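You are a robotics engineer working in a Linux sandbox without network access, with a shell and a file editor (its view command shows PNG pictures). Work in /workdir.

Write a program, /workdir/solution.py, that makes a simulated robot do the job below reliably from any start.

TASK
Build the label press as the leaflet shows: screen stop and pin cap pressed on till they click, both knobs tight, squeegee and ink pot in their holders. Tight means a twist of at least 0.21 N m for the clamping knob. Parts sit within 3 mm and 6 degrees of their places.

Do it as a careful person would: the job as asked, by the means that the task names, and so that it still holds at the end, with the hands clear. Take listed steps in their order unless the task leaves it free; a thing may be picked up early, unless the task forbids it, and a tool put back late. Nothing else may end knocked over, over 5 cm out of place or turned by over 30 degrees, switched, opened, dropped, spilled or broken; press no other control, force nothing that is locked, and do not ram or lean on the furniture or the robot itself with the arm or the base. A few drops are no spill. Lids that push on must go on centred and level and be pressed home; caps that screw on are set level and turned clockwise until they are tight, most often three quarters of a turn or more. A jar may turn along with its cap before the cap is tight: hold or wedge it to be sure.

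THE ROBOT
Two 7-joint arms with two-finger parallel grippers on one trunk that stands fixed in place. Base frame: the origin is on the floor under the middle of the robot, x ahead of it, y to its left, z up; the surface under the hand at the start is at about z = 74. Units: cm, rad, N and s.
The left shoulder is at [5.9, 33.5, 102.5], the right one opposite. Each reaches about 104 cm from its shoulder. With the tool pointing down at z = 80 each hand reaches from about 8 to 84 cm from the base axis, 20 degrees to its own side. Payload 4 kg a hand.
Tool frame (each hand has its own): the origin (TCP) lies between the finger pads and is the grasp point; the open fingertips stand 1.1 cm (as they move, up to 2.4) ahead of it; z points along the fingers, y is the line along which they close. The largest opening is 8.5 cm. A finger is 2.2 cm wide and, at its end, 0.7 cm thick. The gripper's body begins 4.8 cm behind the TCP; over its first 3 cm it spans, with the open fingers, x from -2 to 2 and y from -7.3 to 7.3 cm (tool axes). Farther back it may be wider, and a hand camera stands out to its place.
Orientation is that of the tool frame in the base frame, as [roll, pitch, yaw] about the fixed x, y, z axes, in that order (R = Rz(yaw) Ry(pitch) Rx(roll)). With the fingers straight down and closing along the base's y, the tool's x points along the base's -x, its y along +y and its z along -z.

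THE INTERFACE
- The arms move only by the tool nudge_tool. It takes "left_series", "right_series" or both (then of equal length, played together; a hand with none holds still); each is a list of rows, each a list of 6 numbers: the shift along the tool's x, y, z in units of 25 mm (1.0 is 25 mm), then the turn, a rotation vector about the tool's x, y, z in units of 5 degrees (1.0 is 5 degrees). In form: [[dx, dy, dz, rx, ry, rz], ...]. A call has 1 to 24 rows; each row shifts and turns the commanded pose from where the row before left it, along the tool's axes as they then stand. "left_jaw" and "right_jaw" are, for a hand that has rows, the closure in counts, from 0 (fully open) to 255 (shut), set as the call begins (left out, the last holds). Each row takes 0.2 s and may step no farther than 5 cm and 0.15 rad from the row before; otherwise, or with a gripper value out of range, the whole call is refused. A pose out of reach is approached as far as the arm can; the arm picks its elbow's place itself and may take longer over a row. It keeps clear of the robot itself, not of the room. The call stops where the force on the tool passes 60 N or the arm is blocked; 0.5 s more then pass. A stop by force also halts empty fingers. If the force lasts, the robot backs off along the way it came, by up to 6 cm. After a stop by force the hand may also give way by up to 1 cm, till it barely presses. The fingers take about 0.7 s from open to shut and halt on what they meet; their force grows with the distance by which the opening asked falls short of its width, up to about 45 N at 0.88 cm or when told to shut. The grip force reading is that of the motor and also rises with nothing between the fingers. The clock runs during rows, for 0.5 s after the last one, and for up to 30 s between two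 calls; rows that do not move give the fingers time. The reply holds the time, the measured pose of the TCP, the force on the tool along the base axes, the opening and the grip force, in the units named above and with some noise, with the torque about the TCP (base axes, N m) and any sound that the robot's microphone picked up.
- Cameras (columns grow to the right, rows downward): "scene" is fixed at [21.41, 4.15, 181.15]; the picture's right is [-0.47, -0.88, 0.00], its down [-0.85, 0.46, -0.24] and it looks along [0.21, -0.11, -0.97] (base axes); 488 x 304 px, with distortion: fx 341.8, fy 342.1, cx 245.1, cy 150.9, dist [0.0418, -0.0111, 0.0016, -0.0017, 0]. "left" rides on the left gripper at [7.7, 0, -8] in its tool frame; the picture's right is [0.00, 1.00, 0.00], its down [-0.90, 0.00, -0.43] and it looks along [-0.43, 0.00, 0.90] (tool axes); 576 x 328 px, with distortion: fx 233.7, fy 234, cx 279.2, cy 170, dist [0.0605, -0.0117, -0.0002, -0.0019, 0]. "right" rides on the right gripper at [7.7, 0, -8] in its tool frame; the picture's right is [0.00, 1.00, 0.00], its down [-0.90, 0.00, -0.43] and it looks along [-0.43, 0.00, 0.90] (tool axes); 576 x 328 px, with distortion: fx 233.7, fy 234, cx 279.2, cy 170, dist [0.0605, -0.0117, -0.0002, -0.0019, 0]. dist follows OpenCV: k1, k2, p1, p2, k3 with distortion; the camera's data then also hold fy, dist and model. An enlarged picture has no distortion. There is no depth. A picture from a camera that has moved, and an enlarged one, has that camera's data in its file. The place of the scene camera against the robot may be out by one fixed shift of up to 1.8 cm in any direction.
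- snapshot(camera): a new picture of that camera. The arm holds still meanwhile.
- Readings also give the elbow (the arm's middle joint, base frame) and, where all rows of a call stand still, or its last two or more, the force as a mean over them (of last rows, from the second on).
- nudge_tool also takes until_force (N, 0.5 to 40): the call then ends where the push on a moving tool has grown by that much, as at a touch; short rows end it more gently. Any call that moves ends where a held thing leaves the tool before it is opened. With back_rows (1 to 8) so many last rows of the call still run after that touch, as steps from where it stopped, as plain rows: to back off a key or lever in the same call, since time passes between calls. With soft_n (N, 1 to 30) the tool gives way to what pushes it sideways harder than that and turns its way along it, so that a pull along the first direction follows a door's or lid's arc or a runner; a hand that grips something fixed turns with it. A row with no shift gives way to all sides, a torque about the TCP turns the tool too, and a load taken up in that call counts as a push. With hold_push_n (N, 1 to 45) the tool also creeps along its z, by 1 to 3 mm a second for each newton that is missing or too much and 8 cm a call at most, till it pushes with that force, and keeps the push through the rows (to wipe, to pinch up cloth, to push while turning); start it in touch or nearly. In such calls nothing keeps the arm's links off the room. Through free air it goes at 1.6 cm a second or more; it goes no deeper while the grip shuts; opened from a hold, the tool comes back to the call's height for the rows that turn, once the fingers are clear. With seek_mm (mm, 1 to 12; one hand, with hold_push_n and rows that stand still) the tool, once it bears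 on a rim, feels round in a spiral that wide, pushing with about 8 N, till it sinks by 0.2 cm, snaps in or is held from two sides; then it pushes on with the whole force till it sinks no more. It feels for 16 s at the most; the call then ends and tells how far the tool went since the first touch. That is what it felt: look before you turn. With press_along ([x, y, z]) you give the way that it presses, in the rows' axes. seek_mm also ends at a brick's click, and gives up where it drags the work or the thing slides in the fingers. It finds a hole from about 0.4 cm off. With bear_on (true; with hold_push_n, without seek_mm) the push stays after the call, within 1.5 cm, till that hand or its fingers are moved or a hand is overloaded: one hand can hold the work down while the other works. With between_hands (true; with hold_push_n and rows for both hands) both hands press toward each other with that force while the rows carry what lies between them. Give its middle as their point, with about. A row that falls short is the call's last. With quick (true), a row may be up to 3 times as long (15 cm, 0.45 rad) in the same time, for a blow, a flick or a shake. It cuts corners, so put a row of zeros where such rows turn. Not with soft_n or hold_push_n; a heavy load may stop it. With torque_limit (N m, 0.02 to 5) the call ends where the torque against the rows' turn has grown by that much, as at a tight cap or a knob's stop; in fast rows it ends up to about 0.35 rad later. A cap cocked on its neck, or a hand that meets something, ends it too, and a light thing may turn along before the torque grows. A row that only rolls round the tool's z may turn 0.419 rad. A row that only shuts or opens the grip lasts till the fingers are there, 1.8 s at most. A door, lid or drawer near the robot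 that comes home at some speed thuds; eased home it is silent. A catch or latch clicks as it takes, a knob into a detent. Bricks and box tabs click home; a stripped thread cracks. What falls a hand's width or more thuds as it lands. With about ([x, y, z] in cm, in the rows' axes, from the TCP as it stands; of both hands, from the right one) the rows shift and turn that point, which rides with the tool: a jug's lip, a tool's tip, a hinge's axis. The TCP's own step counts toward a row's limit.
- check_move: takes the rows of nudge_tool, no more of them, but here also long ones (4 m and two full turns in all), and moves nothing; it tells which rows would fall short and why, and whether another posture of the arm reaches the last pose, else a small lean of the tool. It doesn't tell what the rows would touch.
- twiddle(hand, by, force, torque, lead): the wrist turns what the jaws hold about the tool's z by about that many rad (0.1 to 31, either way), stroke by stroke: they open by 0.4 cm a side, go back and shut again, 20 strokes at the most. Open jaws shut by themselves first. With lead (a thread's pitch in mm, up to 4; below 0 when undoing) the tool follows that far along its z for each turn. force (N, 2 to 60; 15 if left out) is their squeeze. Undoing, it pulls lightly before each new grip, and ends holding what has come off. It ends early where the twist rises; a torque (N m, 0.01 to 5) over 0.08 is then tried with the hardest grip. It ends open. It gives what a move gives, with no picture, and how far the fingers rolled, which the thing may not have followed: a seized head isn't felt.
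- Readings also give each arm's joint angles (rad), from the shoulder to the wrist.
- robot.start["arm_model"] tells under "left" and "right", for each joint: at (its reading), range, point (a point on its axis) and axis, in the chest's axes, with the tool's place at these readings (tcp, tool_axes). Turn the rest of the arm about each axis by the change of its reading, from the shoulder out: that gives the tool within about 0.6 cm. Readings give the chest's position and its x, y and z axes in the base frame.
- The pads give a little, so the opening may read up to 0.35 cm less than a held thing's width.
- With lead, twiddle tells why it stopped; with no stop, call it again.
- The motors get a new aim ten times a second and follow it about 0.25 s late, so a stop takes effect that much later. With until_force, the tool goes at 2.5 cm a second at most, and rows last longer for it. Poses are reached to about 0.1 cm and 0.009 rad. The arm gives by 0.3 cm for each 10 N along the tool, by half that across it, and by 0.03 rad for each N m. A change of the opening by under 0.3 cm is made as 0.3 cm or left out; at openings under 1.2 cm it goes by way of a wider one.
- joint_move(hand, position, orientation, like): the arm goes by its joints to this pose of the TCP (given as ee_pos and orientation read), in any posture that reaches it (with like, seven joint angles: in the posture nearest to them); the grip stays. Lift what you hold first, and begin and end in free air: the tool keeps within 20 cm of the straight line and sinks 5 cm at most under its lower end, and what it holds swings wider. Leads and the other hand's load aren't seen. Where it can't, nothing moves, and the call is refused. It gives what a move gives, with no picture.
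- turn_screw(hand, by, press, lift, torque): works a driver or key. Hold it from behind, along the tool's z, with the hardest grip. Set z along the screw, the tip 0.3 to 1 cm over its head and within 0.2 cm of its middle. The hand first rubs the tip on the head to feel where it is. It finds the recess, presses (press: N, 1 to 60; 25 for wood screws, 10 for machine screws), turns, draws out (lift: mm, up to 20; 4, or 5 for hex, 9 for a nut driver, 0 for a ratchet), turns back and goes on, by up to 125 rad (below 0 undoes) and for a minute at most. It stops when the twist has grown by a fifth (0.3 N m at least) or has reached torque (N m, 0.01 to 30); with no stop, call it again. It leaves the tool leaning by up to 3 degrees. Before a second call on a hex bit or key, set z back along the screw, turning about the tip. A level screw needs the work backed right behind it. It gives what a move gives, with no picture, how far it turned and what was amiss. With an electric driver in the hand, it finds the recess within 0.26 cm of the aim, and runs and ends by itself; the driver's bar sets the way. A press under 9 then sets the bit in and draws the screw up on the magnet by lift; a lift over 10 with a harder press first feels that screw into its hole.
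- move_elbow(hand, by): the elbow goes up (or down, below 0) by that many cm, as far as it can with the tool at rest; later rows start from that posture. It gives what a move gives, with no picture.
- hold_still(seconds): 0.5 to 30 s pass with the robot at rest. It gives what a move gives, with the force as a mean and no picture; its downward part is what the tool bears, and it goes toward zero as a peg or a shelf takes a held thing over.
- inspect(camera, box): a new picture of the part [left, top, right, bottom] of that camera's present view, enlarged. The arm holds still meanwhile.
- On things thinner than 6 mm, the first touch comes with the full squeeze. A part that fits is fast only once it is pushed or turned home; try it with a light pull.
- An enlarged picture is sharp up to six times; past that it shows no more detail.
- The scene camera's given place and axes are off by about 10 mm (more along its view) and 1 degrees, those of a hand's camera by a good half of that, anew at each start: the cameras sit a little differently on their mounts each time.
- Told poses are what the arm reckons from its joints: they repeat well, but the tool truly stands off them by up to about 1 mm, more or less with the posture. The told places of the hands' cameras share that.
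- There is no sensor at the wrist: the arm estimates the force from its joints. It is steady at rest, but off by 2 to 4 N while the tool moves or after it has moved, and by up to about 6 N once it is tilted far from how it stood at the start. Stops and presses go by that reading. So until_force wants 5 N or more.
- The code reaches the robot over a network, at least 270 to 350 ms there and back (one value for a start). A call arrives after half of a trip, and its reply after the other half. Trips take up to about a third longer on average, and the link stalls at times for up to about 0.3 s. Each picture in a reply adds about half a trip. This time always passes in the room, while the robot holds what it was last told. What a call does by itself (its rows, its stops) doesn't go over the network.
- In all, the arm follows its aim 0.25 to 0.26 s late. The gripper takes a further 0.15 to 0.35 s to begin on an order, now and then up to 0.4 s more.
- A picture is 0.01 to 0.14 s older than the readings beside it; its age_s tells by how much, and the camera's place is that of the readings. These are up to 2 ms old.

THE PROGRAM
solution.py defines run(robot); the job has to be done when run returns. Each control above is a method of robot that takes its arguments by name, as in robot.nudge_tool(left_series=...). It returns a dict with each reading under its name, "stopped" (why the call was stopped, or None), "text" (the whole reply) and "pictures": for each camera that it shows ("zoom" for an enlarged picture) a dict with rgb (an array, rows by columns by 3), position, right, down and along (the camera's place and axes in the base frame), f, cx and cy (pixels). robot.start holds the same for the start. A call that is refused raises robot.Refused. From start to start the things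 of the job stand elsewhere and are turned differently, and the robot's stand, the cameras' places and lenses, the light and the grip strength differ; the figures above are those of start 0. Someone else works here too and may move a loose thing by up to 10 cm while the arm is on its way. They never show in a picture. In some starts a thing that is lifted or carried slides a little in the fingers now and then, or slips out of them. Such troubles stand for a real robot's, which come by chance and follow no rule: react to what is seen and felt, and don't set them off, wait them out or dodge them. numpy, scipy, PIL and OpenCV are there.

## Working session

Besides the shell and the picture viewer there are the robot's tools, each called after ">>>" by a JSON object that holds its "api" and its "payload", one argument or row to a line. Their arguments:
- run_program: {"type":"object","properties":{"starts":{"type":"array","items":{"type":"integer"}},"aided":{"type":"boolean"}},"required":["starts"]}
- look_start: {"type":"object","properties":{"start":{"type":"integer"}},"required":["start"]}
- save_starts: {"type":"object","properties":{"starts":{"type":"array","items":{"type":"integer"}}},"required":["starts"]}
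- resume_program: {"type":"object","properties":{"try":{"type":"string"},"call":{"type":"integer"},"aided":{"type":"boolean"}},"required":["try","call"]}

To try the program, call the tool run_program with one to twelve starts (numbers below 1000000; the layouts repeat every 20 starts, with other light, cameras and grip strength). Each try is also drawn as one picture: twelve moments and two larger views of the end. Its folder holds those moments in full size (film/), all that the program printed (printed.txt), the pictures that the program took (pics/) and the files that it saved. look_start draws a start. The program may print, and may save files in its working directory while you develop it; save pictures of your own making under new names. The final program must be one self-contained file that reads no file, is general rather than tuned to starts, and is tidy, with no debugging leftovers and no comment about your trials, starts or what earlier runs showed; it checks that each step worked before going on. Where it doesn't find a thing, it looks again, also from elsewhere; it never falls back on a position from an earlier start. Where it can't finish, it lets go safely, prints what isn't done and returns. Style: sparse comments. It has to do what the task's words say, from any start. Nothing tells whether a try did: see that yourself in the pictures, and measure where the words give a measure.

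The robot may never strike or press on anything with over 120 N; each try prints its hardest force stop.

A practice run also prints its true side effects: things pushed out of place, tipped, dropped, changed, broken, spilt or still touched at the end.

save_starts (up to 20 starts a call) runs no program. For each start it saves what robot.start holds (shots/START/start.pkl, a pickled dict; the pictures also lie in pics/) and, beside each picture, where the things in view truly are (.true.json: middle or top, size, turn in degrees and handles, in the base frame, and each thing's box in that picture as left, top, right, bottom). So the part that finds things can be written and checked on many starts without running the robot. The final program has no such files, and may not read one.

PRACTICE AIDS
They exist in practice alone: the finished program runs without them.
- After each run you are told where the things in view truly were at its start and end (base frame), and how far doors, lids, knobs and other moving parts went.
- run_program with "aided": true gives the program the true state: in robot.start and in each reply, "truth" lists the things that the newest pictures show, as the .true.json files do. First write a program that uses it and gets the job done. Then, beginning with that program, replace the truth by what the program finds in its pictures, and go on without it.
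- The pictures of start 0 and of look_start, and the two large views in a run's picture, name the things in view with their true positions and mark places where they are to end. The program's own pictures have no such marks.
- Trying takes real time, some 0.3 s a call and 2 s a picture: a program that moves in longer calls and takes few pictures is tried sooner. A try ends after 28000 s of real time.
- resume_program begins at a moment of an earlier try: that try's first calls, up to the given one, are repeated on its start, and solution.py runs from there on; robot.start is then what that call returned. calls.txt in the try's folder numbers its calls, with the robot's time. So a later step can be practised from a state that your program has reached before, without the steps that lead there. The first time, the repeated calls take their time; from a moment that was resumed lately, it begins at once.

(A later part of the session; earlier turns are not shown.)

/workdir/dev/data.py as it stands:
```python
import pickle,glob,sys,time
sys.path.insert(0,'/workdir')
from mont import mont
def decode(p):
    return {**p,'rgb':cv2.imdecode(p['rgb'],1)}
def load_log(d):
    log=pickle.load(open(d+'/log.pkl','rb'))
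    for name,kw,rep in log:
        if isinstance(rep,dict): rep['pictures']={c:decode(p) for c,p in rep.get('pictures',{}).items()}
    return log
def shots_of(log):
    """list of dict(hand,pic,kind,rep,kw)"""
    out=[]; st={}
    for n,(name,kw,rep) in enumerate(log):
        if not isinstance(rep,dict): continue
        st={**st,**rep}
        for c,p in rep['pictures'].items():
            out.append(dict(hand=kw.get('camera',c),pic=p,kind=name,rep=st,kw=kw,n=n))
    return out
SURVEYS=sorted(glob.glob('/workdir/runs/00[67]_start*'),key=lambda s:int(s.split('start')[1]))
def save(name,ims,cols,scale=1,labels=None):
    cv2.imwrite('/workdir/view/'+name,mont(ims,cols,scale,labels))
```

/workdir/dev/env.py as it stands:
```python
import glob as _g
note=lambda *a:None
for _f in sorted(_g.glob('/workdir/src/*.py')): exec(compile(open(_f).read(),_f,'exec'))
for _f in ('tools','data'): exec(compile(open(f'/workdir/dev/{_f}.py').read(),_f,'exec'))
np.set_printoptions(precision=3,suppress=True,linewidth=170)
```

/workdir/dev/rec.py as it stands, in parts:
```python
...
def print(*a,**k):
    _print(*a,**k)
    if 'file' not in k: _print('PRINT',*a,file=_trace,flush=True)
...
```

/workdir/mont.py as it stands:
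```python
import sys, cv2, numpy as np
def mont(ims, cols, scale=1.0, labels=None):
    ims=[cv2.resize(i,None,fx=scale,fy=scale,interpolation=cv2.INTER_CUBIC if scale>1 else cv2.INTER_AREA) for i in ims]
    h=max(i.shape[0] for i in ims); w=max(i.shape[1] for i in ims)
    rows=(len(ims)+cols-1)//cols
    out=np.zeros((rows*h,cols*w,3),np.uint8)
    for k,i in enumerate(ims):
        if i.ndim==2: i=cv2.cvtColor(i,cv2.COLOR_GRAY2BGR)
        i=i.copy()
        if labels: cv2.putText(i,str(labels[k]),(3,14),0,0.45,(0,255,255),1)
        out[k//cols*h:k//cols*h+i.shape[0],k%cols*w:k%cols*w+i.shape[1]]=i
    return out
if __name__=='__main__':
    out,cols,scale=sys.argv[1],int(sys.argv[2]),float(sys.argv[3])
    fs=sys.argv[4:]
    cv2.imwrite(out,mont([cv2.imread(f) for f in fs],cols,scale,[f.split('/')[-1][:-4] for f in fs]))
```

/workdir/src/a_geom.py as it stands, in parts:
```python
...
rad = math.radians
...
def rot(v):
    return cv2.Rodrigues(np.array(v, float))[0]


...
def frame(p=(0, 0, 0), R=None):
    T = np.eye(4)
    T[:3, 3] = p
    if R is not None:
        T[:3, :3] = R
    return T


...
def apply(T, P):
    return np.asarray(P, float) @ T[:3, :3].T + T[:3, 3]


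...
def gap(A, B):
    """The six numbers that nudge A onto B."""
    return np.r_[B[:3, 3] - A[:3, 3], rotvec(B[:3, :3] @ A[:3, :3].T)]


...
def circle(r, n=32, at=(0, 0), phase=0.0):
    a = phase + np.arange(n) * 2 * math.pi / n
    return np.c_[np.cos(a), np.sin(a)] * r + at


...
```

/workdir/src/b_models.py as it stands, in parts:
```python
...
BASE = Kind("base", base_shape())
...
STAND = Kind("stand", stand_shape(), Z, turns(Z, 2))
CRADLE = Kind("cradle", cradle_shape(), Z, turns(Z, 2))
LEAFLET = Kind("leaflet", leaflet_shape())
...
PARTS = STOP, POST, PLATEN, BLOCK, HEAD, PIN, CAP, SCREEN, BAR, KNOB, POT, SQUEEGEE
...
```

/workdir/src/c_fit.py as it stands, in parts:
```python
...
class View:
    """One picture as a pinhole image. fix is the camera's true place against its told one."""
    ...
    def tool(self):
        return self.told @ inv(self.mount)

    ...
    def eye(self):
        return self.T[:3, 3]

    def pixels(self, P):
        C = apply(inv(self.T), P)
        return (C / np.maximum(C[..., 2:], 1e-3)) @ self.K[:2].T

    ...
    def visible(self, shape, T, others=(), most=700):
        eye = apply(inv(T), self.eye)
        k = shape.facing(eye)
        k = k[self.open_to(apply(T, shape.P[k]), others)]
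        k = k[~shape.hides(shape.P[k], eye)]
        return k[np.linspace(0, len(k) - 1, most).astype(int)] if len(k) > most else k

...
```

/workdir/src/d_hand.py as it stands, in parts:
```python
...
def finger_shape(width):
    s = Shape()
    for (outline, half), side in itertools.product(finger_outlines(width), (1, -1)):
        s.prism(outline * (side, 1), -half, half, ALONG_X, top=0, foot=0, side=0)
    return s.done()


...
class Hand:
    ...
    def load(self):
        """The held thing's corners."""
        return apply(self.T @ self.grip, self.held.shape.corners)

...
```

>>> {"api": "run_program", "payload": {
  "starts": [40,45,42],
  "aided": true
}}

```text
start 40: the program ran to its end; ended at 546 s after 421 calls; force stops 0; side effects: none; picture: runs/009_start40/film.png
truly, at the start (base frame, cm): press base middle [50.4, -18.0, 77.3], turned -96.0 degrees; platen post middle [39.2, -1.1, 76.0], turned -30.0 degrees; label platen middle [45.2, 11.7, 75.0], turned -50.0 degrees; hinge block middle [69.6, -2.4, 77.7], turned 156.0 degrees; hinge block middle [59.1, -2.1, 77.7], turned 116.0 degrees; press head middle [65.3, -43.9, 75.7], turned 162.0 degrees; hinge pin middle [66.4, 13.3, 76.4], turned 0.0 degrees; printing screen middle [47.0, -48.9, 74.7], turned 84.0 degrees; clamp bar middle [44.3, 34.5, 74.5], turned 97.0 degrees; squeegee middle [48.7, 22.8, 74.9], turned -97.0 degrees; white ink pot middle [61.5, 31.0, 76.0], turned -6.0 degrees; pin cap middle [68.9, -23.2, 75.0], turned 97.0 degrees; screen stop middle [56.8, 9.4, 74.9], turned -2.0 degrees; clamping knob middle [40.8, -36.2, 75.1], turned -54.0 degrees; clamping knob middle [76.4, -33.0, 75.1], turned 169.0 degrees; leaflet middle [85.3, -3.2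, 87.3], turned -96.0 degrees
truly, at the end (base frame, cm): press base middle [50.4, -18.0, 77.3], turned -96.0 degrees; label platen middle [47.2, -17.8, 78.7], turned -96.0 degrees; hinge block middle [61.5, -13.8, 78.4], turned -96.0 degrees; hinge block middle [60.3, -24.4, 78.4], turned 84.0 degrees; press head middle [58.9, -19.0, 80.9], turned -96.0 degrees; hinge pin middle [66.4, 13.3, 76.4], turned 0.0 degrees; printing screen middle [47.0, -48.9, 74.7], turned 84.0 degrees; clamp bar middle [44.3, 34.5, 74.5], turned 97.0 degrees; squeegee middle [48.7, 22.8, 74.9], turned -97.0 degrees; white ink pot middle [61.5, 31.0, 76.0], turned -6.0 degrees; pin cap middle [68.9, -23.2, 75.0], turned 97.0 degrees; screen stop middle [39.8, -16.9, 77.4], turned -85.0 degrees; clamping knob middle [40.8, -36.2, 75.1], turned -54.0 degrees; leaflet middle [85.3, -3.2, 87.3], turned -96.0 degrees
# real 637 s, waiting 592 s; robot 544 s

start 45: the program ran to its end; ended at 454 s after 363 calls; force stops 0; side effects: none; picture: runs/009_start45/film.png
truly, at the start (base frame, cm): press base middle [34.3, -28.9, 77.3], turned -94.0 degrees; platen post middle [24.4, 13.1, 76.0], turned -6.0 degrees; label platen middle [23.7, 3.6, 75.0], turned 139.0 degrees; hinge block middle [55.8, -31.8, 77.7], turned 119.0 degrees; hinge block middle [30.6, -46.7, 77.7], turned -44.0 degrees; press head middle [55.3, -55.3, 75.7], turned 105.0 degrees; hinge pin middle [51.4, -1.6, 76.4], turned 0.0 degrees; printing screen middle [32.8, -73.5, 74.7], turned -149.0 degrees; clamp bar middle [24.9, -10.8, 74.5], turned -3.0 degrees; squeegee middle [38.9, 8.4, 74.9], turned -120.0 degrees; white ink pot middle [45.4, 22.4, 76.0], turned -56.0 degrees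; pin cap middle [46.4, -44.2, 75.0], turned 90.0 degrees; screen stop middle [32.1, -1.0, 74.9], turned 109.0 degrees; clamping knob middle [37.3, -46.3, 75.1], turned -89.0 degrees; clamping knob middle [56.9, -72.2, 75.1], turned -166.0 degrees; leaflet middle [73.6, -35.7, 87.3], turned -82.0 degrees
truly, at the end (base frame, cm): press base middle [34.3, -28.9, 77.3], turned -94.0 degrees; label platen middle [31.2, -28.7, 78.7], turned 87.0 degrees; hinge block middle [44.5, -34.9, 78.4], turned 86.0 degrees; hinge block middle [45.2, -24.2, 78.4], turned 86.0 degrees; press head middle [42.8, -29.4, 80.9], turned -94.0 degrees; printing screen middle [32.8, -73.5, 74.7], turned -149.0 degrees; clamp bar middle [24.9, -10.8, 74.5], turned -3.0 degrees; pin cap middle [46.4, -44.2, 75.0], turned 90.0 degrees; screen stop middle [23.7, -28.2, 77.5], turned 25.0 degrees; clamping knob middle [37.3, -46.3, 75.1], turned -89.0 degrees; clamping knob middle [56.9, -72.2, 75.1], turned -166.0 degrees; leaflet middle [73.6, -35.7, 87.3], turned -82.0 degrees
# real 512 s, waiting 491 s; robot 453 s

start 42: the program ran to its end; ended at 447 s after 354 calls; force stops 0; side effects: none; picture: runs/009_start42/film.png
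truly, at the start (base frame, cm): press base middle [48.6, -23.0, 77.3], turned 90.0 degrees; platen post middle [27.4, 11.5, 76.0], turned 112.0 degrees; label platen middle [44.8, 7.8, 75.0], turned 174.0 degrees; hinge block middle [32.7, 3.8, 77.7], turned 60.0 degrees; hinge block middle [29.2, -16.3, 77.7], turned 9.0 degrees; press head middle [67.8, -44.2, 75.7], turned 156.0 degrees; hinge pin middle [56.4, 8.4, 76.4], turned 0.0 degrees; printing screen middle [34.4, -46.4, 74.7], turned -2.0 degrees; clamp bar middle [47.4, -3.3, 74.5], turned 126.0 degrees; squeegee middle [35.9, 26.1, 74.9], turned -121.0 degrees; white ink pot middle [35.5, 9.9, 76.0], turned -174.0 degrees; pin cap middle [49.6, -39.4, 75.0], turned 76.0 degrees; screen stop middle [57.8, 33.0, 74.9], turned -18.0 degrees; clamping knob middle [44.8, -63.8, 75.1], turned 28.0 degrees; clamping knob middle [47.6, -48.8, 75.1], turned -25.0 degrees; leaflet middle [76.0, -15.3, 87.3], turned -94.0 degrees
truly, at the end (base frame, cm): press base middle [48.6, -23.0, 77.3], turned 90.0 degrees; platen post middle [51.9, -23.1, 76.7], turned -90.0 degrees; label platen middle [51.9, -23.1, 78.7], turned -90.0 degrees; hinge block middle [38.1, -17.7, 78.4], turned -90.0 degrees; hinge block middle [38.2, -28.4, 78.4], turned -90.0 degrees; press head middle [40.1, -23.1, 80.9], turned 90.0 degrees; hinge pin middle [56.4, 8.4, 76.4], turned 0.0 degrees; printing screen middle [34.4, -46.4, 74.7], turned -2.0 degrees; clamp bar middle [47.4, -3.3, 74.5], turned 126.0 degrees; squeegee middle [35.9, 26.1, 74.9], turned -121.0 degrees; pin cap middle [49.6, -39.4, 75.0], turned 76.0 degrees; screen stop middle [59.4, -23.0, 77.5], turned 78.0 degrees; clamping knob middle [44.8, -63.8,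 75.1], turned 28.0 degrees; clamping knob middle [47.6, -48.8, 75.1], turned -25.0 degrees; leaflet middle [76.0, -15.3, 87.3], turned -94.0 degrees
# real 529 s, waiting 507 s; robot 446 s
```

```bash
cd /workdir; sed -i 's/np.float64(\([-0-9.e]*\))/\1/g; s/array(\(\[[^]]*\]\))/\1/g' runs/009*/trace.txt; awk '/CHECKPOINT/{p=1} p' runs/009_start40/trace.txt | grep -v "insp \|snap " | sed 's/right joints allow.*\]//; s/left joints allow.*\]//; s/  */ /g' | cut -c1-230 | head -150
```

```text
CHECKPOINT 178
plan screen stop [58 42] [72 72] [1.84 1.43]
 # 180 230.7 nudge l10 [34.06, 60.02, 105.82] F[0.3, -1.6, -2.3] w8.52 
 # 181 check right hand would fall short: row 13, 14, 15, 16, 18, 19 (row 13: joint 1 at its end (1 is at the shoulder); short by 2.2 cm and 0.017 rad; another posture of the arm reaches the last pose)
 # 182 check right hand would fall short: row 16, 17, 18, 19, 20, 22, 23 (row 16: joint 1 at its end (1 is at the shoulder); short by 1.5 cm and 0.017 rad; another posture of the arm reaches the last pose)
 # 184 237.6 nudge r20 [54.41, 9.51, 83.56] F[-1.4, 0.0, 0.1] w8.52 {'right_jaw': 0} 
relook screen stop [-0.15 0.15 0. -0. -0. 0.06] 0.56 0.69
 # 187 240.5 nudge r3 [54.31, 9.37, 79.84] F[-0.3, -2.2, -0.2] w4.32 {'right_jaw': 126} 
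 # 188 242.7 nudge r1 [54.28, 9.47, 76.64] F[-1.1, -1.6, -0.1] w4.32 {'until_force': 9} 
 # 189 243.7 nudge r1 [54.38, 9.45, 76.67] F[-0.8, -1.4, -0.7] w4.32 
 # 190 245.5 nudge r1 [54.34, 9.46, 76.8] F[-2.5, -1.0, 0.2] w1.92 {'right_jaw': 255} 
 # 191 246.8 nudge r2 [54.35, 9.46, 76.8] F[-2.2, -0.9, 0.4] w1.92 
 # 192 248.0 nudge r2 [54.35, 9.47, 78.72] F[-1.3, -0.9, -2.2] w1.92 
 # 193 249.4 nudge r2 [54.35, 9.42, 83.75] F[-1.0, -1.3, -0.9] w1.92 
regard screen stop ([ 0.05, 0.01, 0.03, -0. , 0.01, 0. ], 0.56) ([ 0.28, 0.01, -0.32, -0. , -0.14, 0.01], 0.3)
 # 196 255.0 nudge r18 [40.0, -18.74, 83.37] F[-2.5, -3.0, -3.9] w1.92 
register [ 0.169 -0.031 0.113 0.003 0.007 -0.003] 0.54 520 [0.01 0.028 0.012 0.001 0.001 0.001]
regard screen stop ([-0. , -0.01, 0.01, -0. , 0.01, 0. ], 0.57) ([ 0.12, -0.01, -0.15, -0. , -0.07, 0. ], 0.4)
line up [ 0.222 -0.074 -1.198 0.009 0.008 0. ]
 # 200 257.9 nudge r1 [40.31, -18.89, 82.11] F[-3.0, -2.5, -1.1] w1.92 
 # 201 259.0 nudge r1 [40.2, -18.87, 82.25] F[-2.9, -2.8, -1.9] w1.92 
 # 202 260.1 nudge r1 [40.21, -18.85, 82.12] F[-2.3, -3.3, -1.4] w1.92 
 # 203 261.2 nudge r1 [40.28, -18.81, 82.13] F[-2.4, -2.6, -2.5] w1.92 
register [ 0.002 -0.02 -0.006 0.001 0.001 0.003] 0.4 492 [0.011 0.032 0.012 0.001 0.001 0.002]
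regard screen stop ([-0.01, -0.01, 0.01, -0. , 0. , 0. ], 0.61) ([ 0.11, -0. , -0.18, -0. , -0.11, 0. ], 0.44)
line up [-0.037 -0.075 0.089 0.005 0.001 0. ]
 # 206 263.8 nudge r1 [40.22, -18.94, 82.22] F[-1.9, -2.6, -2.4] w1.92 
 # 207 264.9 nudge r1 [40.24, -18.94, 82.2] F[-1.9, -1.8, -2.6] w1.92 
 # 208 266.0 nudge r1 [40.24, -18.91, 82.27] F[-2.0, -3.0, -1.8] w1.92 
 # 209 267.1 nudge r1 [40.23, -18.91, 82.24] F[-1.9, -3.1, -1.7] w1.92 
register [-0.011 0.022 0.008 0. 0. -0. ] 0.42 506 [0.011 0.032 0.011 0.001 0.001 0.002]
regard screen stop ([-0. , -0.01, 0. , -0. , 0. , 0. ], 0.64) ([ 0.12, -0. , -0.19, -0. , -0.11, 0. ], 0.45)
line up [-0.012 -0.022 -0.05 0.003 0.003 0. ]
 # 212 269.6 nudge r1 [40.23, -18.9, 82.1] F[-1.7, -2.7, -0.5] w1.92 
 # 213 270.6 nudge r1 [40.27, -18.99, 82.21] F[-2.3, -2.3, -1.3] w1.92 
 # 214 271.8 nudge r1 [40.27, -19.0, 82.19] F[-1.7, -2.3, -1.2] w1.92 
 # 215 272.9 nudge r1 [40.21, -18.92, 82.16] F[-2.2, -2.3, -1.8] w1.92 
 # 216 276.1 nudge r10 [40.25, -18.94, 80.0] F[-1.4, -3.1, 0.4] w1.92 {'until_force': 8} stopped in row 10 (right hand): the force on the tool changed by as much as was asked; the commanded pose now lies on the row's line, as far 
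short 0.11
 # 217 278.0 nudge r5 [40.21, -18.92, 79.66] F[-6.3, -6.0, 17.5] w1.88 {'until_force': 28} heard: snap
short -0.19
 # 218 279.5 nudge r3 [40.2, -18.91, 79.67] F[-4.8, -3.9, 3.6] w1.88 {'until_force': 40} 
 # 219 281.2 nudge r1 [40.18, -18.91, 79.67] F[-2.7, -3.3, -1.5] w2.8 {'right_jaw': 172} 
 # 220 282.3 nudge r1 [40.18, -18.91, 79.67] F[-2.5, -3.2, -1.5] w2.8 
 # 221 283.6 nudge r2 [40.2, -18.9, 81.48] F[-1.9, -2.9, -1.7] w2.8 
 # 222 284.9 nudge r2 [40.26, -18.93, 86.47] F[-2.5, -0.7, -3.3] w2.8 
 # 223 286.6 nudge r1 [40.26, -18.91, 86.46] F[-2.9, -1.0, -2.9] w8.52 {'right_jaw': 0} 
register [-0.003 -0.005 -0.014 -0.001 -0. 0. ] 0.54 389 [0.01 0.033 0.019 0.001 0.001 0.002]
examine screen stop [-0.033 -0.022 -0.036 0.005 -0.013 -0.001] 0.58
CHECKPOINT 225
plan platen post [64 64] [58 58] [0. 0.]
 # 227 291.9 nudge r11 [33.97, -60.2, 105.94] F[0.0, -0.2, -0.2] w8.52 
 # 228 check left hand would fall short: row 13, 14, 15, 16 (row 13: joint 1 at its end (1 is at the shoulder); short by 0.7 cm and 0.017 rad; another posture of the arm reaches the last pose)
 # 229 check left hand would fall short: row 21, 22, 23, 24 (row 21: joint 1 at its end (1 is at the shoulder); short by 2.9 cm and 0.052 rad; another posture of the arm reaches the last pose)
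 # 230 check left hand would fall short: row 16, 17, 18 (row 16: joint 1 at its end (1 is at the shoulder); short by 1.6 cm and 0.035 rad; another posture of the arm reaches the last pose)
 # 231 check left hand would fall short: row 13, 14, 16, 17 (row 13: joint 1 at its end (1 is at the shoulder); short by 0.6 cm and 0.017 rad; another posture of the arm reaches the last pose)
 # 232 check left hand would fall short: row 20, 21, 22, 23, 24 (row 20: joint 1 at its end (1 is at the shoulder); short by 2.8 cm and 0.052 rad; another posture of the arm reaches the last pose)
 # 233 294.9 nudge l1 [34.07, 60.0, 105.82] F[-2.1, -1.5, -0.1] w8.52 {'left_jaw': 0} 
 # 234 300.2 joint l0 [39.15, -1.08, 102.02] F[1.4, -1.3, -0.7] w8.52 
 # 235 301.9 nudge l4 [39.2, -1.22, 85.38] F[-0.6, -0.4, -0.1] w8.52 
relook platen post [-0.04 0.03 -0. -0. 0. 0.01] 0.57 0.06
 # 238 304.4 nudge l3 [39.16, -1.05, 81.84] F[1.1, -1.9, 0.3] w5.44 {'left_jaw': 93} 
 # 239 306.7 nudge l1 [39.12, -1.06, 78.36] F[-2.1, -3.3, -2.2] w5.44 {'until_force': 9} 
 # 240 307.8 nudge l1 [39.13, -1.07, 78.4] F[-2.1, -3.3, -1.7] w5.44 
 # 241 310.0 nudge l1 [39.14, -1.03, 78.39] F[0.4, -0.7, -1.0] w3.0 {'left_jaw': 255} 
 # 242 311.3 nudge l2 [39.14, -1.03, 78.39] F[0.3, -0.8, -1.0] w3.0 
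 # 243 312.6 nudge l2 [39.21, -1.09, 80.42] F[-1.2, 0.5, -2.0] w3.0 
 # 244 314.0 nudge l2 [39.18, -1.03, 85.41] F[-0.9, -0.9, -2.2] w3.0 
regard platen post ([-0.01, -0.01, -0.05, -0. , -0.02, 0. ], 0.73) ([-0. , -0. , -0.07, -0. , -0.03, 0. ], 0.76)
 # 247 320.9 nudge l21 [47.15, -17.7, 83.01] F[-1.3, -1.3, -0.5] w3.0 
register [ 0.019 -0.053 0.082 0.001 0.001 0.001] 0.59 374 [0.008 0.008 0.011 0.001 0.002 0.001]
regard platen post ([ 0.05, 0. , -0.06, -0. , -0. , 0. ], 0.59) ([ 0.05, 0. , -0.07, -0. , -0. , 0. ], 0.61)
line up [ 0.174 0.002 -1.371 0.001 0.005 0.003]
 # 251 324.5 nudge l1 [47.32, -17.71, 81.52] F[0.0, -1.4, -0.7] w3.0 
 # 252 325.5 nudge l1 [47.31, -17.71, 81.57] F[-0.4, -1.2, -1.0] w3.0 
 # 253 326.6 nudge l1 [47.35, -17.7, 81.62] F[-2.0, -1.3, -1.0] w3.0 
 # 254 327.9 nudge l1 [47.32, -17.68, 81.63] F[0.0, 1.0, 0.4] w3.0 
register [-0.009 0.018 0.024 -0. -0. -0. ] 0.57 346 [0.009 0.009 0.011 0.002 0.002 0.001]
regard platen post ([ 0.02, 0.01, -0.03, 0. , 0. , 0. ], 0.73) ([ 0.03, 0.01, -0.04, 0. , 0. , 0. ], 0.75)
line up [ 0.029 -0.02 -0.027 -0. -0.002 -0.004]
 # 257 330.4 nudge l1 [47.34, -17.68, 81.65] F[-0.3, 0.2, 0.6] w3.0 
 # 258 331.5 nudge l1 [47.35, -17.67, 81.51] F[-1.9, -1.8, 0.8] w3.0 
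 # 259 332.6 nudge l1 [47.33, -17.67, 81.63] F[-1.9, -0.8, 0.0] w3.0 
 # 260 333.6 nudge l1 [47.38, -17.71, 81.67] F[-0.2, -0.4, 1.0] w3.0 
 # 261 336.8 nudge l11 [47.37, -17.73, 79.11] F[-1.8, -0.5, 3.7] w3.0 {'until_force': 8} 
short 0.01
 # 262 338.3 nudge l1 [47.32, -17.7, 78.84] F[-1.4, 0.3, 0.3] w3.88 {'left_jaw': 140} 
 # 263 339.4 nudge l1 [47.33, -17.7, 78.86] F[-1.4, 0.2, 0.3] w3.88 
 # 264 340.6 nudge l2 [47.33, -17.76, 80.9] F[-1.2, 0.4, -0.3] w3.88 
 # 265 342.0 nudge l2 [47.33, -17.74, 85.9] F[-0.9, -1.6, -0.7] w3.88 
 # 266 343.8 nudge l1 [47.33, -17.76, 85.8] F[-1.4, -1.2, -0.8] w8.52 {'left_jaw': 0} 
register [-0.003 0.011 -0.047 0. 0.001 0. ] 0.54 521 [0.006 0.005 0.007 0.001 0.001 0.001]
examine platen post [ 0.03 0.015 0.037 0.016 -0.001 -0.003] 0.62
CHECKPOINT 268
plan platen [62 62] [68 48] [0. 0.]
 # 270 351.4 nudge l24 [45.46, 7.5, 84.47] F[0.5, 1.2, 0.1] w8.52 {'left_jaw': 0} 
 # 271 353.3 nudge l5 [45.2, 11.75, 83.59] F[-0.5, -0.8, -0.5] w8.52 {'left_jaw': 0} 
relook platen [-0.09 -0.02 0. 0. -0. 0.01] 0.45 0.44
 # 274 355.7 nudge l3 [45.07, 11.6, 79.84] F[-2.0, -1.2, 0.8] w8.04 {'left_jaw': 15} 
 # 275 357.9 nudge l1 [45.13, 11.62, 76.49] F[-0.3, 0.3, -0.5] w8.04 {'until_force': 9} 
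 # 276 359.0 nudge l1 [45.19, 11.7, 76.56] F[0.5, 0.1, 0.0] w8.04 
 # 277 360.1 nudge l1 [45.02, 11.62, 76.51] F[1.2, 1.4, -0.2] w8.04 
 # 278 361.2 nudge l1 [45.17, 11.7, 76.49] F[-1.5, 0.3, 0.2] w8.04 
 # 279 363.4 nudge l1 [45.19, 11.71, 76.51] F[-2.1, -0.2, 0.2] w5.6 {'left_jaw': 255} 
 # 280 364.7 nudge l2 [45.19, 11.71, 76.51] F[-2.1, -0.1, 0.2] w5.6 
 # 281 366.0 nudge l2 [45.13, 11.7, 78.48] F[-2.7, 0.0, -2.9] w5.6 
 # 282 367.3 nudge l2 [45.04, 11.62, 83.53] F[-1.6, -0.7, -0.2] w5.6 
regard platen ([-0.08, -0.02, -0.1 , -0. , -0.01, 0.01], 0.53) ([-0.06, -0.01, -0.14, -0. , -0. , 0.01], 0.54)
 # 285 371.0 nudge l9 [47.35, -17.82, 83.1] F[-1.3, 0.9, -2.2] w5.6 
register [-0.013 -0.005 0.117 0.002 0.001 -0. ] 0.65 433 [0.009 0.012 0.007 0.002 0.001 0.001]
regard platen ([ 0.05, 0.02, -0.08, 0. , 0.01, -0. ], 0.64) ([ 0.06, 0.02, -0.09, 0. , 0.01, -0. ], 0.64)
line up [-0.131 -0.05 -1.155 -0.003 0.015 -0.009]
 # 289 373.7 nudge l1 [47.2, -17.76, 81.92] F[-1.2, -0.8, -1.6] w5.6 
 # 290 374.9 nudge l1 [47.28, -17.83, 81.92] F[0.6, 0.0, -0.9] w5.6 
 # 291 376.0 nudge l1 [47.28, -17.86, 81.9] F[0.2, -0.6, -0.4] w5.6 
 # 292 377.2 nudge l1 [47.28, -17.85, 81.99] F[0.4, 0.5, -0.8] w5.6 
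register [ 0.039 0.008 -0.022 0. 0. -0. ] 0.63 415 [0.009 0.012 0.007 0.002 0.001 0.001]
regard platen ([-0., 0., -0., 0., 0., -0.], 0.71) ([ 0.19, 0.01, -0.05, -0. , -0.02, -0. ], 0.46)
line up [-0.018 0.137 -0.1 -0.005 0.003 -0.003]
 # 295 379.5 nudge l1 [47.25, -17.69, 81.9] F[-0.7, -0.6, 0.2] w5.6 
register [-0.021 -0.022 0.031 0.001 0. -0. ] 0.62 419 [0.008 0.014 0.007 0.002 0.001 0.001]
regard platen ([ 0., 0., 0., 0., -0., -0.], 0.7) ([ 0.19, 0. , -0.04, -0. , -0.02, -0. ], 0.45)
line up [ 0.024 -0.004 0.028 0.004 -0.002 -0.002]
 # 298 381.9 nudge l1 [47.25, -17.69, 81.85] F[-1.2, -0.7, -0.3] w5.6 
 # 299 383.1 nudge l1 [47.32, -17.74, 81.9] F[-1.7, -0.2, -0.5] w5.6 
 # 300 384.1 nudge l1 [47.34, -17.66, 81.95] F[-1.4, -1.3, 0.2] w5.6 
 # 301 385.2 nudge l1 [47.25, -17.78, 82.01] F[-0.8, -1.6, -0.7] w5.6 
 # 302 387.7 nudge l8 [47.22, -17.75, 80.2] F[-1.6, -0.1, 1.7] w5.6 {'until_force': 8} 
short -0.03
 # 303 389.2 nudge l1 [47.22, -17.74, 79.97] F[-0.4, 0.3, 0.4] w6.48 {'left_jaw': 62} 
 # 304 390.3 nudge l1 [47.22, -17.75, 80.0] F[-0.5, 0.3, 0.3] w6.48 
 # 305 391.6 nudge l2 [47.19, -17.71, 81.99] F[-1.2, -1.1, 0.1] w6.48 
 # 306 392.9 nudge l2 [47.21, -17.73, 87.06] F[-0.5, 0.2, -2.9] w6.48 
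 # 307 394.4 nudge l1 [47.2, -17.74, 87.05] F[-0.4, -0.2, -2.7] w8.52 {'left_jaw': 0} 
register [ 0.005 0.036 -0.048 -0.003 -0.002 0.002] 0.66 591 [0.006 0.008 0.009 0.001 0.001 0.001]
examine platen [ 0.082 0.012 0.184 0.001 -0.003 -0. ] 0.63
CHECKPOINT 309
plan hinge block [ 76 118] [ 96 100] [0.49 0.23]
 # 311 401.9 nudge l17 [34.15, 59.91, 105.97] F[-2.9, 0.8, 0.9] w8.52 
 # 313 406.3 nudge r15 [69.11, -2.25, 87.13] F[-1.8, -2.4, -0.9] w8.52 {'right_jaw': 0} 
relook hinge block [-0.18 0.07 -0.01 0. 0. -0. ] 0.6 0.83
 # 316 408.9 nudge r3 [69.19, -2.22, 85.22] F[-1.7, -0.2, -1.1] w5.6 {'right_jaw': 87} 
 # 317 411.8 nudge r2 [69.14, -2.22, 80.08] F[-1.1, -1.4, -0.7] w5.6 {'until_force': 9} 
 # 318 412.9 nudge r1 [69.15, -2.21, 80.18] F[-1.1, -1.3, -0.7] w5.6 
 # 319 414.0 nudge r1 [69.15, -2.21, 80.26] F[-0.1, -1.4, -0.5] w5.6 
 # 320 415.1 nudge r1 [69.15, -2.24, 80.14] F[0.2, -1.3, -0.8] w5.6 
 # 321 416.1 nudge r1 [69.15, -2.15, 80.15] F[-1.1, -0.4, -0.9] w5.6 
 # 322 417.8 nudge r1 [69.15, -2.15, 80.15] F[-1.2, -0.7, -0.7] w3.2 {'right_jaw': 255} 
 # 323 419.1 nudge r2 [69.15, -2.15, 80.15] F[-1.0, -0.6, -0.9] w3.2 
 # 324 421.1 nudge r2 [69.12, -2.15, 82.04] F[-1.6, -0.3, -2.1] w3.2 
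```

View /workdir/runs/009_start40/film.png

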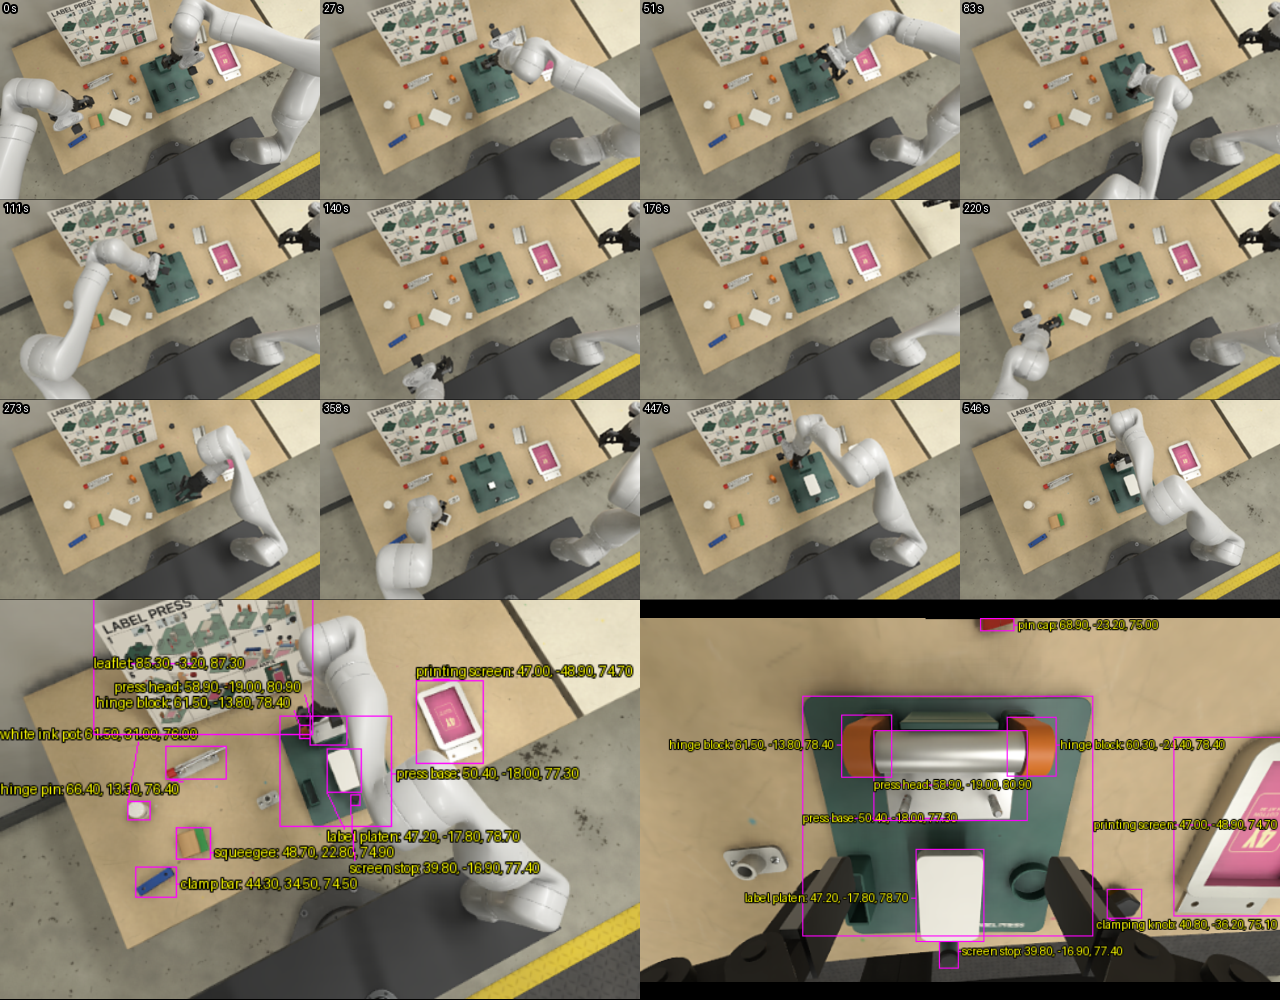

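```bash
cd /workdir; for s in 40 45 42; do echo == $s; awk '/CHECKPOINT/{p=1} p' runs/009_start$s/trace.txt | grep -E "^(relook|short|examine|PRINT)|heard|seek|joint " | grep -v "check " | sed 's/right joints allow.*\]//; s/left joints allow.*\]//; s/  */ /g' | cut -c1-200; done; cat > /tmp/t3.py <<'E'
exec(open('/workdir/dev/env.py').read())
log=pickle.load(open('/workdir/runs/009_start40/log.pkl','rb'))
def pose(r,h): return frame(r[h+'_ee_pos'],Rotation.from_euler('xyz',r[h+'_orientation']).as_matrix())
st=log[0][2]; C={h:pose(st,h) for h in('left','right')}
for n,(name,kw,rep) in enumerate(log[1:],1):
    if name=='nudge_tool':
        for h in C:
            if h+'_series' in kw:
                for r in kw[h+'_series']: C[h]=C[h]@frame(np.array(r[:3])*2.5,rot(np.array(r[3:])*rad(5)))
                if 246<n<302 and h=='left': print(n,len(kw[h+'_series']),gap(C[h],pose(rep,h)).round(3)*[1,1,1,57,57,57],((np.array(rep[h+'_joint angles'])-st[h+'_joint angles'])*1000).round())
                if rep['stopped']: C[h]=pose(rep,h)
    if name=='joint_move': C[kw['hand']]=frame(kw['position'],Rotation.from_euler('xyz',kw['orientation']).as_matrix())
    if isinstance(rep,dict) and 'left_ee_pos' in rep: st=rep
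E
python3 /tmp/t3.py
```

```text
== 40
relook screen stop [-0.15 0.15 0. -0. -0. 0.06] 0.56 0.69
short 0.11
 # 217 278.0 nudge r5 [40.21, -18.92, 79.66] F[-6.3, -6.0, 17.5] w1.88 {'until_force': 28} heard: snap
short -0.19
examine screen stop [-0.033 -0.022 -0.036 0.005 -0.013 -0.001] 0.58
 # 234 300.2 joint l0 [39.15, -1.08, 102.02] F[1.4, -1.3, -0.7] w8.52 
relook platen post [-0.04 0.03 -0. -0. 0. 0.01] 0.57 0.06
short 0.01
examine platen post [ 0.03 0.015 0.037 0.016 -0.001 -0.003] 0.62
relook platen [-0.09 -0.02 0. 0. -0. 0.01] 0.45 0.44
short -0.03
examine platen [ 0.082 0.012 0.184 0.001 -0.003 -0. ] 0.63
relook hinge block [-0.18 0.07 -0.01 0. 0. -0. ] 0.6 0.83
short -0.22
examine hinge block [-0.117 0.022 0.001 0.002 0.015 -0.013] 0.62
relook hinge block [-0.18 -0.12 -0. 0. 0. -0.03] 0.83 0.81
short 1.57
 # 378 490.1 nudge r3 [60.22, -24.41, 81.88] F[-1.2, -2.4, 0.1] w1.6 {'hold_push_n': 12, 'seek_mm': 3, 'press_along': [-0.01, 0.0, 1.0]} the right tool went since the first touch: [0.04, 0.05, -1.57] 
short -0.02
examine hinge block [ 0.02 0.239 0.291 0.007 -0.006 0.005] 0.62
relook press head [ 0.29 0.33 0.01 0. -0. -0.01] 0.43 0.8
short 0.01
examine press head [ 0.016 -0.033 0.048 0.003 0.003 0.008] 0.62
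PRINT # real 637 s, waiting 592 s; robot 544 s
== 45
relook screen stop [-0.05 0.29 -0. -0. -0. 0. ] 0.54 0.67
short -0.09
short -0.12
examine screen stop [-0.047 0.011 -0.016 0.003 0.003 -0.001] 0.67
relook platen post [ 0. 0.06 -0. 0. 0. -0. ] 0.37 0.69
short -0.05
examine platen post [ 0.012 -0.023 -0.013 0.007 -0.002 -0.007] 0.71
relook platen [-0.02 -0.05 0.02 -0. 0. -0. ] 0.71 0.93
short -0.02
examine platen [0.007 0.07 0.002 0.003 0.001 0.001] 0.82
relook hinge block [-0.01 0.08 0.01 0. -0. -0.01] 0.56 0.86
short -0.06
examine hinge block [-0.022 -0.002 0.075 -0.003 -0.011 -0.005] 0.52
relook hinge block [-0.21 -0.06 0. 0. 0. 0. ] 0.68 0.87
short -0.05
examine hinge block [ 0.038 0.211 0.318 0.009 -0.001 0.001] 0.64
relook press head [-0.27 0.14 0.01 0. -0. -0. ] 0.34 0.83
short 0.0
examine press head [ 0.028 -0.058 0.027 0.001 0.002 0.001] 0.61
PRINT # real 512 s, waiting 491 s; robot 453 s
== 42
relook screen stop [ 0.11 0.01 0. -0. -0. 0.01] 0.51 0.73
short 0.15
short 0.1
examine screen stop [-0.004 -0.034 0.068 -0.008 -0.007 0. ] 0.56
relook platen post [-0.03 -0.03 -0. -0. -0. 0.01] 0.51 0.64
short -0.04
examine platen post [ 0.023 -0. -0.032 0.008 -0.015 -0.004] 0.75
relook platen [-0.05 0.04 0.02 0. -0. -0.01] 0.89 0.95
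short -0.08
examine platen [-0.03 -0.039 -0.019 0.004 -0.001 0.004] 0.81
relook hinge block [-0.11 0.33 0. -0. -0. 0.01] 0.82 0.84
short 0.01
examine hinge block [ 0.024 0.194 0.292 0.001 0.002 -0.016] 0.6
relook hinge block [ 0.05 0.24 -0.01 0. -0. 0.02] 0.73 0.89
short -0.06
examine hinge block [0.017 0.003 0.071 0.004 0.003 0.012] 0.61
relook press head [ 0.22 0.31 0.01 0. 0. -0. ] 0.62 0.8
short -0.03
examine press head [ 0.014 -0.035 0.045 0.008 -0.006 -0.004] 0.63
PRINT # real 529 s, waiting 507 s; robot 446 s
247 21 [ 0.034 -0.022  0.106  0.057 -0.114  0.114] [-124.  497. -615. -824.  539.  464. 2394.]
251 1 [ 0.013 -0.029 -0.012  0.171  0.057 -0.057] [  0.  24.   6.  -7.   2. -10.   6.]
252 1 [-0.012 -0.035 -0.033  0.228  0.228 -0.171] [0. 0. 0. 2. 0. 0. 0.]
253 1 [ 0.007 -0.03  -0.024 -0.    -0.228 -0.228] [ -2.  -6.   0.  16.   3. -16.  -7.]
254 1 [-0.02  -0.009 -0.025  0.171 -0.114  0.114] [ 2.  3.  1. -9. -3.  9. -2.]
257 1 [-0.019  0.011  0.022  0.057  0.057  0.342] [0. 0. 0. 0. 0. 1. 2.]
258 1 [-0.009  0.033 -0.089  0.114  0.114 -0.   ] [ 0.  2. -1.  0.  2. -1.  7.]
259 1 [-0.023  0.051 -0.025 -0.     0.171 -0.171] [ 0. -2.  0. -2. -2.  1.  0.]
260 1 [ 0.021  0.029  0.031 -0.228 -0.057  0.   ] [-2. -3.  1.  9.  2. -8. -9.]
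261 11 [ 0.017 -0.003  0.188 -0.114 -0.057 -0.057] [  2.  29.  11.  19.  10. -48.  -9.]
262 1 [-0.033  0.027 -0.082 -0.114 -0.057 -0.057] [-2.  2.  0.  5.  0. -7. -2.]
263 1 [-0.023  0.027 -0.062 -0.114 -0.057 -0.057] [0. 0. 0. 0. 0. 0. 0.]
264 2 [-0.028 -0.028 -0.022 -0.228 -0.057 -0.057] [  2. -25.  -5. -15.  -9.  39.   7.]
265 2 [-0.039  0.013 -0.022 -0.228 -0.057 -0.057] [  7. -50. -13. -61. -21. 101.  21.]
266 1 [-0.039 -0.007 -0.122 -0.114 -0.057 -0.057] [2. 0. 0. 0. 0. 0. 0.]
270 24 [-0.108  0.002 -0.069 -0.057 -0.114 -0.057] [   -4.  -466.   781.   900.  -661.  -553. -2703.]
271 5 [-0.067  0.043 -0.089  0.    -0.114  0.   ] [  30.  -18.  148.   98. -117.  -54. -377.]
274 3 [-0.109 -0.011 -0.099  0.171 -0.114 -0.   ] [-14.  70. -26.  30. -32. -98.  16.]
275 1 [-0.09  -0.038 -0.108 -0.057  0.114 -0.057] [-33.  67. -37.  14. -31. -82.  33.]
276 1 [-0.017  0.007 -0.048  0.114  0.    -0.057] [10.  0.  9.  1.  5.  0. -9.]
277 1 [-0.144 -0.046 -0.061  0.228 -0.    -0.057] [ 2. -2.  0.  4.  0. -4. -2.]
278 1 [-0.052  0.012 -0.075 -0.057  0.114 -0.057] [-12.   2.  -9.  -2.  -5.   0.  12.]
279 1 [-0.032  0.022 -0.055 -0.114  0.171 -0.   ] [-2.  0.  0. -2.  0.  2.  0.]
280 2 [-0.032  0.022 -0.055 -0.114  0.171 -0.   ] [0. 0. 0. 0. 0. 0. 0.]
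281 2 [-0.085  0.016 -0.085 -0.114  0.171 -0.114] [ 12. -42.  16.  -7.  16.  49. -12.]
282 2 [-0.158 -0.053 -0.035 -0.228  0.114 -0.   ] [ 30. -95.  38. -35.  42. 129. -38.]
285 9 [-0.104 -0.105 -0.038  0.    -0.171  0.228] [ 237.  421. -187. -914.  164.  454.  211.]
289 1 [-0.156 -0.005 -0.063 -0.114 -0.114  0.171] [-10.  14. -12.   5.  -9. -14.  17.]
290 1 [-0.109 -0.015 -0.078 -0.285  0.057  0.171] [-3.  3.  0. -7. -2.  4.  0.]
291 1 [-0.095 -0.027 -0.113  0.057 -0.114  0.228] [ 7.  4.  4. -7.  5.  8. -5.]
292 1 [-0.08  -0.017 -0.051  0.228 -0.171  0.228] [-2. -2.  0.  0.  0.  0.  0.]
295 1 [-0.1   -0.007 -0.04   0.057 -0.057  0.342] [ -5.  -5.  -6.  16.  -3. -14.   7.]
298 1 [-0.12   0.006 -0.118 -0.171 -0.     0.   ] [ 0.  0. -1.  0.  0.  0.  7.]
299 1 [-0.062 -0.036 -0.115 -0.171  0.    -0.171] [-2.  2.  0. -5.  0.  6.  2.]
300 1 [-0.012  0.022 -0.081 -0.057 -0.057  0.   ] [  3.   0.   5.  -2.   2.   3. -11.]
301 1 [-0.06  -0.073 -0.008 -0.    -0.057  0.057] [ 2.  1.  0. -2.  0.  2. -1.]
```

```bash
cd /workdir; cat >> dev/data.py <<'E'
KINDS={k.name:k for k in (*PARTS,BASE,LEAFLET,STAND,CRADLE)}
class Run:
    def __init__(s,name):
        s.d=glob.glob('/workdir/runs/'+name)[0]; s.log=pickle.load(open(s.d+'/log.pkl','rb')); s.marks=pickle.load(open(s.d+'/marks.pkl','rb'))
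        s.by={m['n']:i for i,m in s.marks.items()}; s.trace=open(s.d+'/trace.txt').read().split('\n')
    def state(s,i):
        for name,kw,rep in s.log[i::-1]:
            if isinstance(rep,dict) and 'left_opening' in rep: return rep
    def view(s,n):
        i=s.by[n]; m=s.marks[i]; name,kw,rep=s.log[i]; h=kw['camera']
        v=View(decode(list(rep['pictures'].values())[0]),m['fix'][h],m['tint'][h]); v.mount=m['mount'][h]
        v.told=m.get('offset',{}).get(h,np.eye(4))@v.told; v.st=s.state(i); v.fingers=[finger_shape(round(v.st[h+'_opening'],1))]
        v.things=[(KINDS[a],T,f) for a,T,f in m['things']]; v.hand=h; v.mark=m
        v.held=(KINDS[m['held'][h][0]],v.tool@m['held'][h][1]) if h in m['held'] else None
        return v
    def before(s,word):
        """call numbers of the last picture before each trace line that starts with word"""
        out=[]; last=None
        for l in s.trace:
            p=l.split()
            if len(p)>2 and p[0]=='#' and p[2] in('insp','snap'): last=int(p[1])
            if l.startswith(word): out.append(last)
        return out
def overlay(v,scale=1.5,gain=1.0,extra=()):
    items=[(k.shape,T) for k,T,f in v.things]+([(v.held[0].shape,v.held[1])] if v.held else [])+list(extra)
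    im=cv2.resize(np.clip(v.rgb[:,:,::-1]*gain,0,255).astype(np.uint8),None,fx=scale,fy=scale,interpolation=cv2.INTER_CUBIC)
    for n,(shape,T) in enumerate(items):
        k=v.visible(shape,T,items[:n]+items[n+1:],most=5000)
        for q in v.pixels(apply(T,shape.P[k])): cv2.circle(im,(int(((q[0]+.5)*scale-.5)*16),int(((q[1]+.5)*scale-.5)*16)),16,(0,255,255) if shape is BASE.shape else (255,255,0),-1,cv2.LINE_AA,4)
    return im
E
cat > /tmp/t4.py <<'E'
exec(open('/workdir/dev/env.py').read())
r=Run('009_start40')
ns=r.before('examine hinge')+r.before('regard hinge')[-1:]+r.before('examine press')+r.before('regard screen stop')[-1:]+r.before('examine platen [')
print(ns)
save('a.png',[overlay(r.view(n),1.5,1.3) for n in ns],2,1,ns)
E
python3 /tmp/t4.py
```

```text
[349, 385, 372, 421, 211, 309]
```

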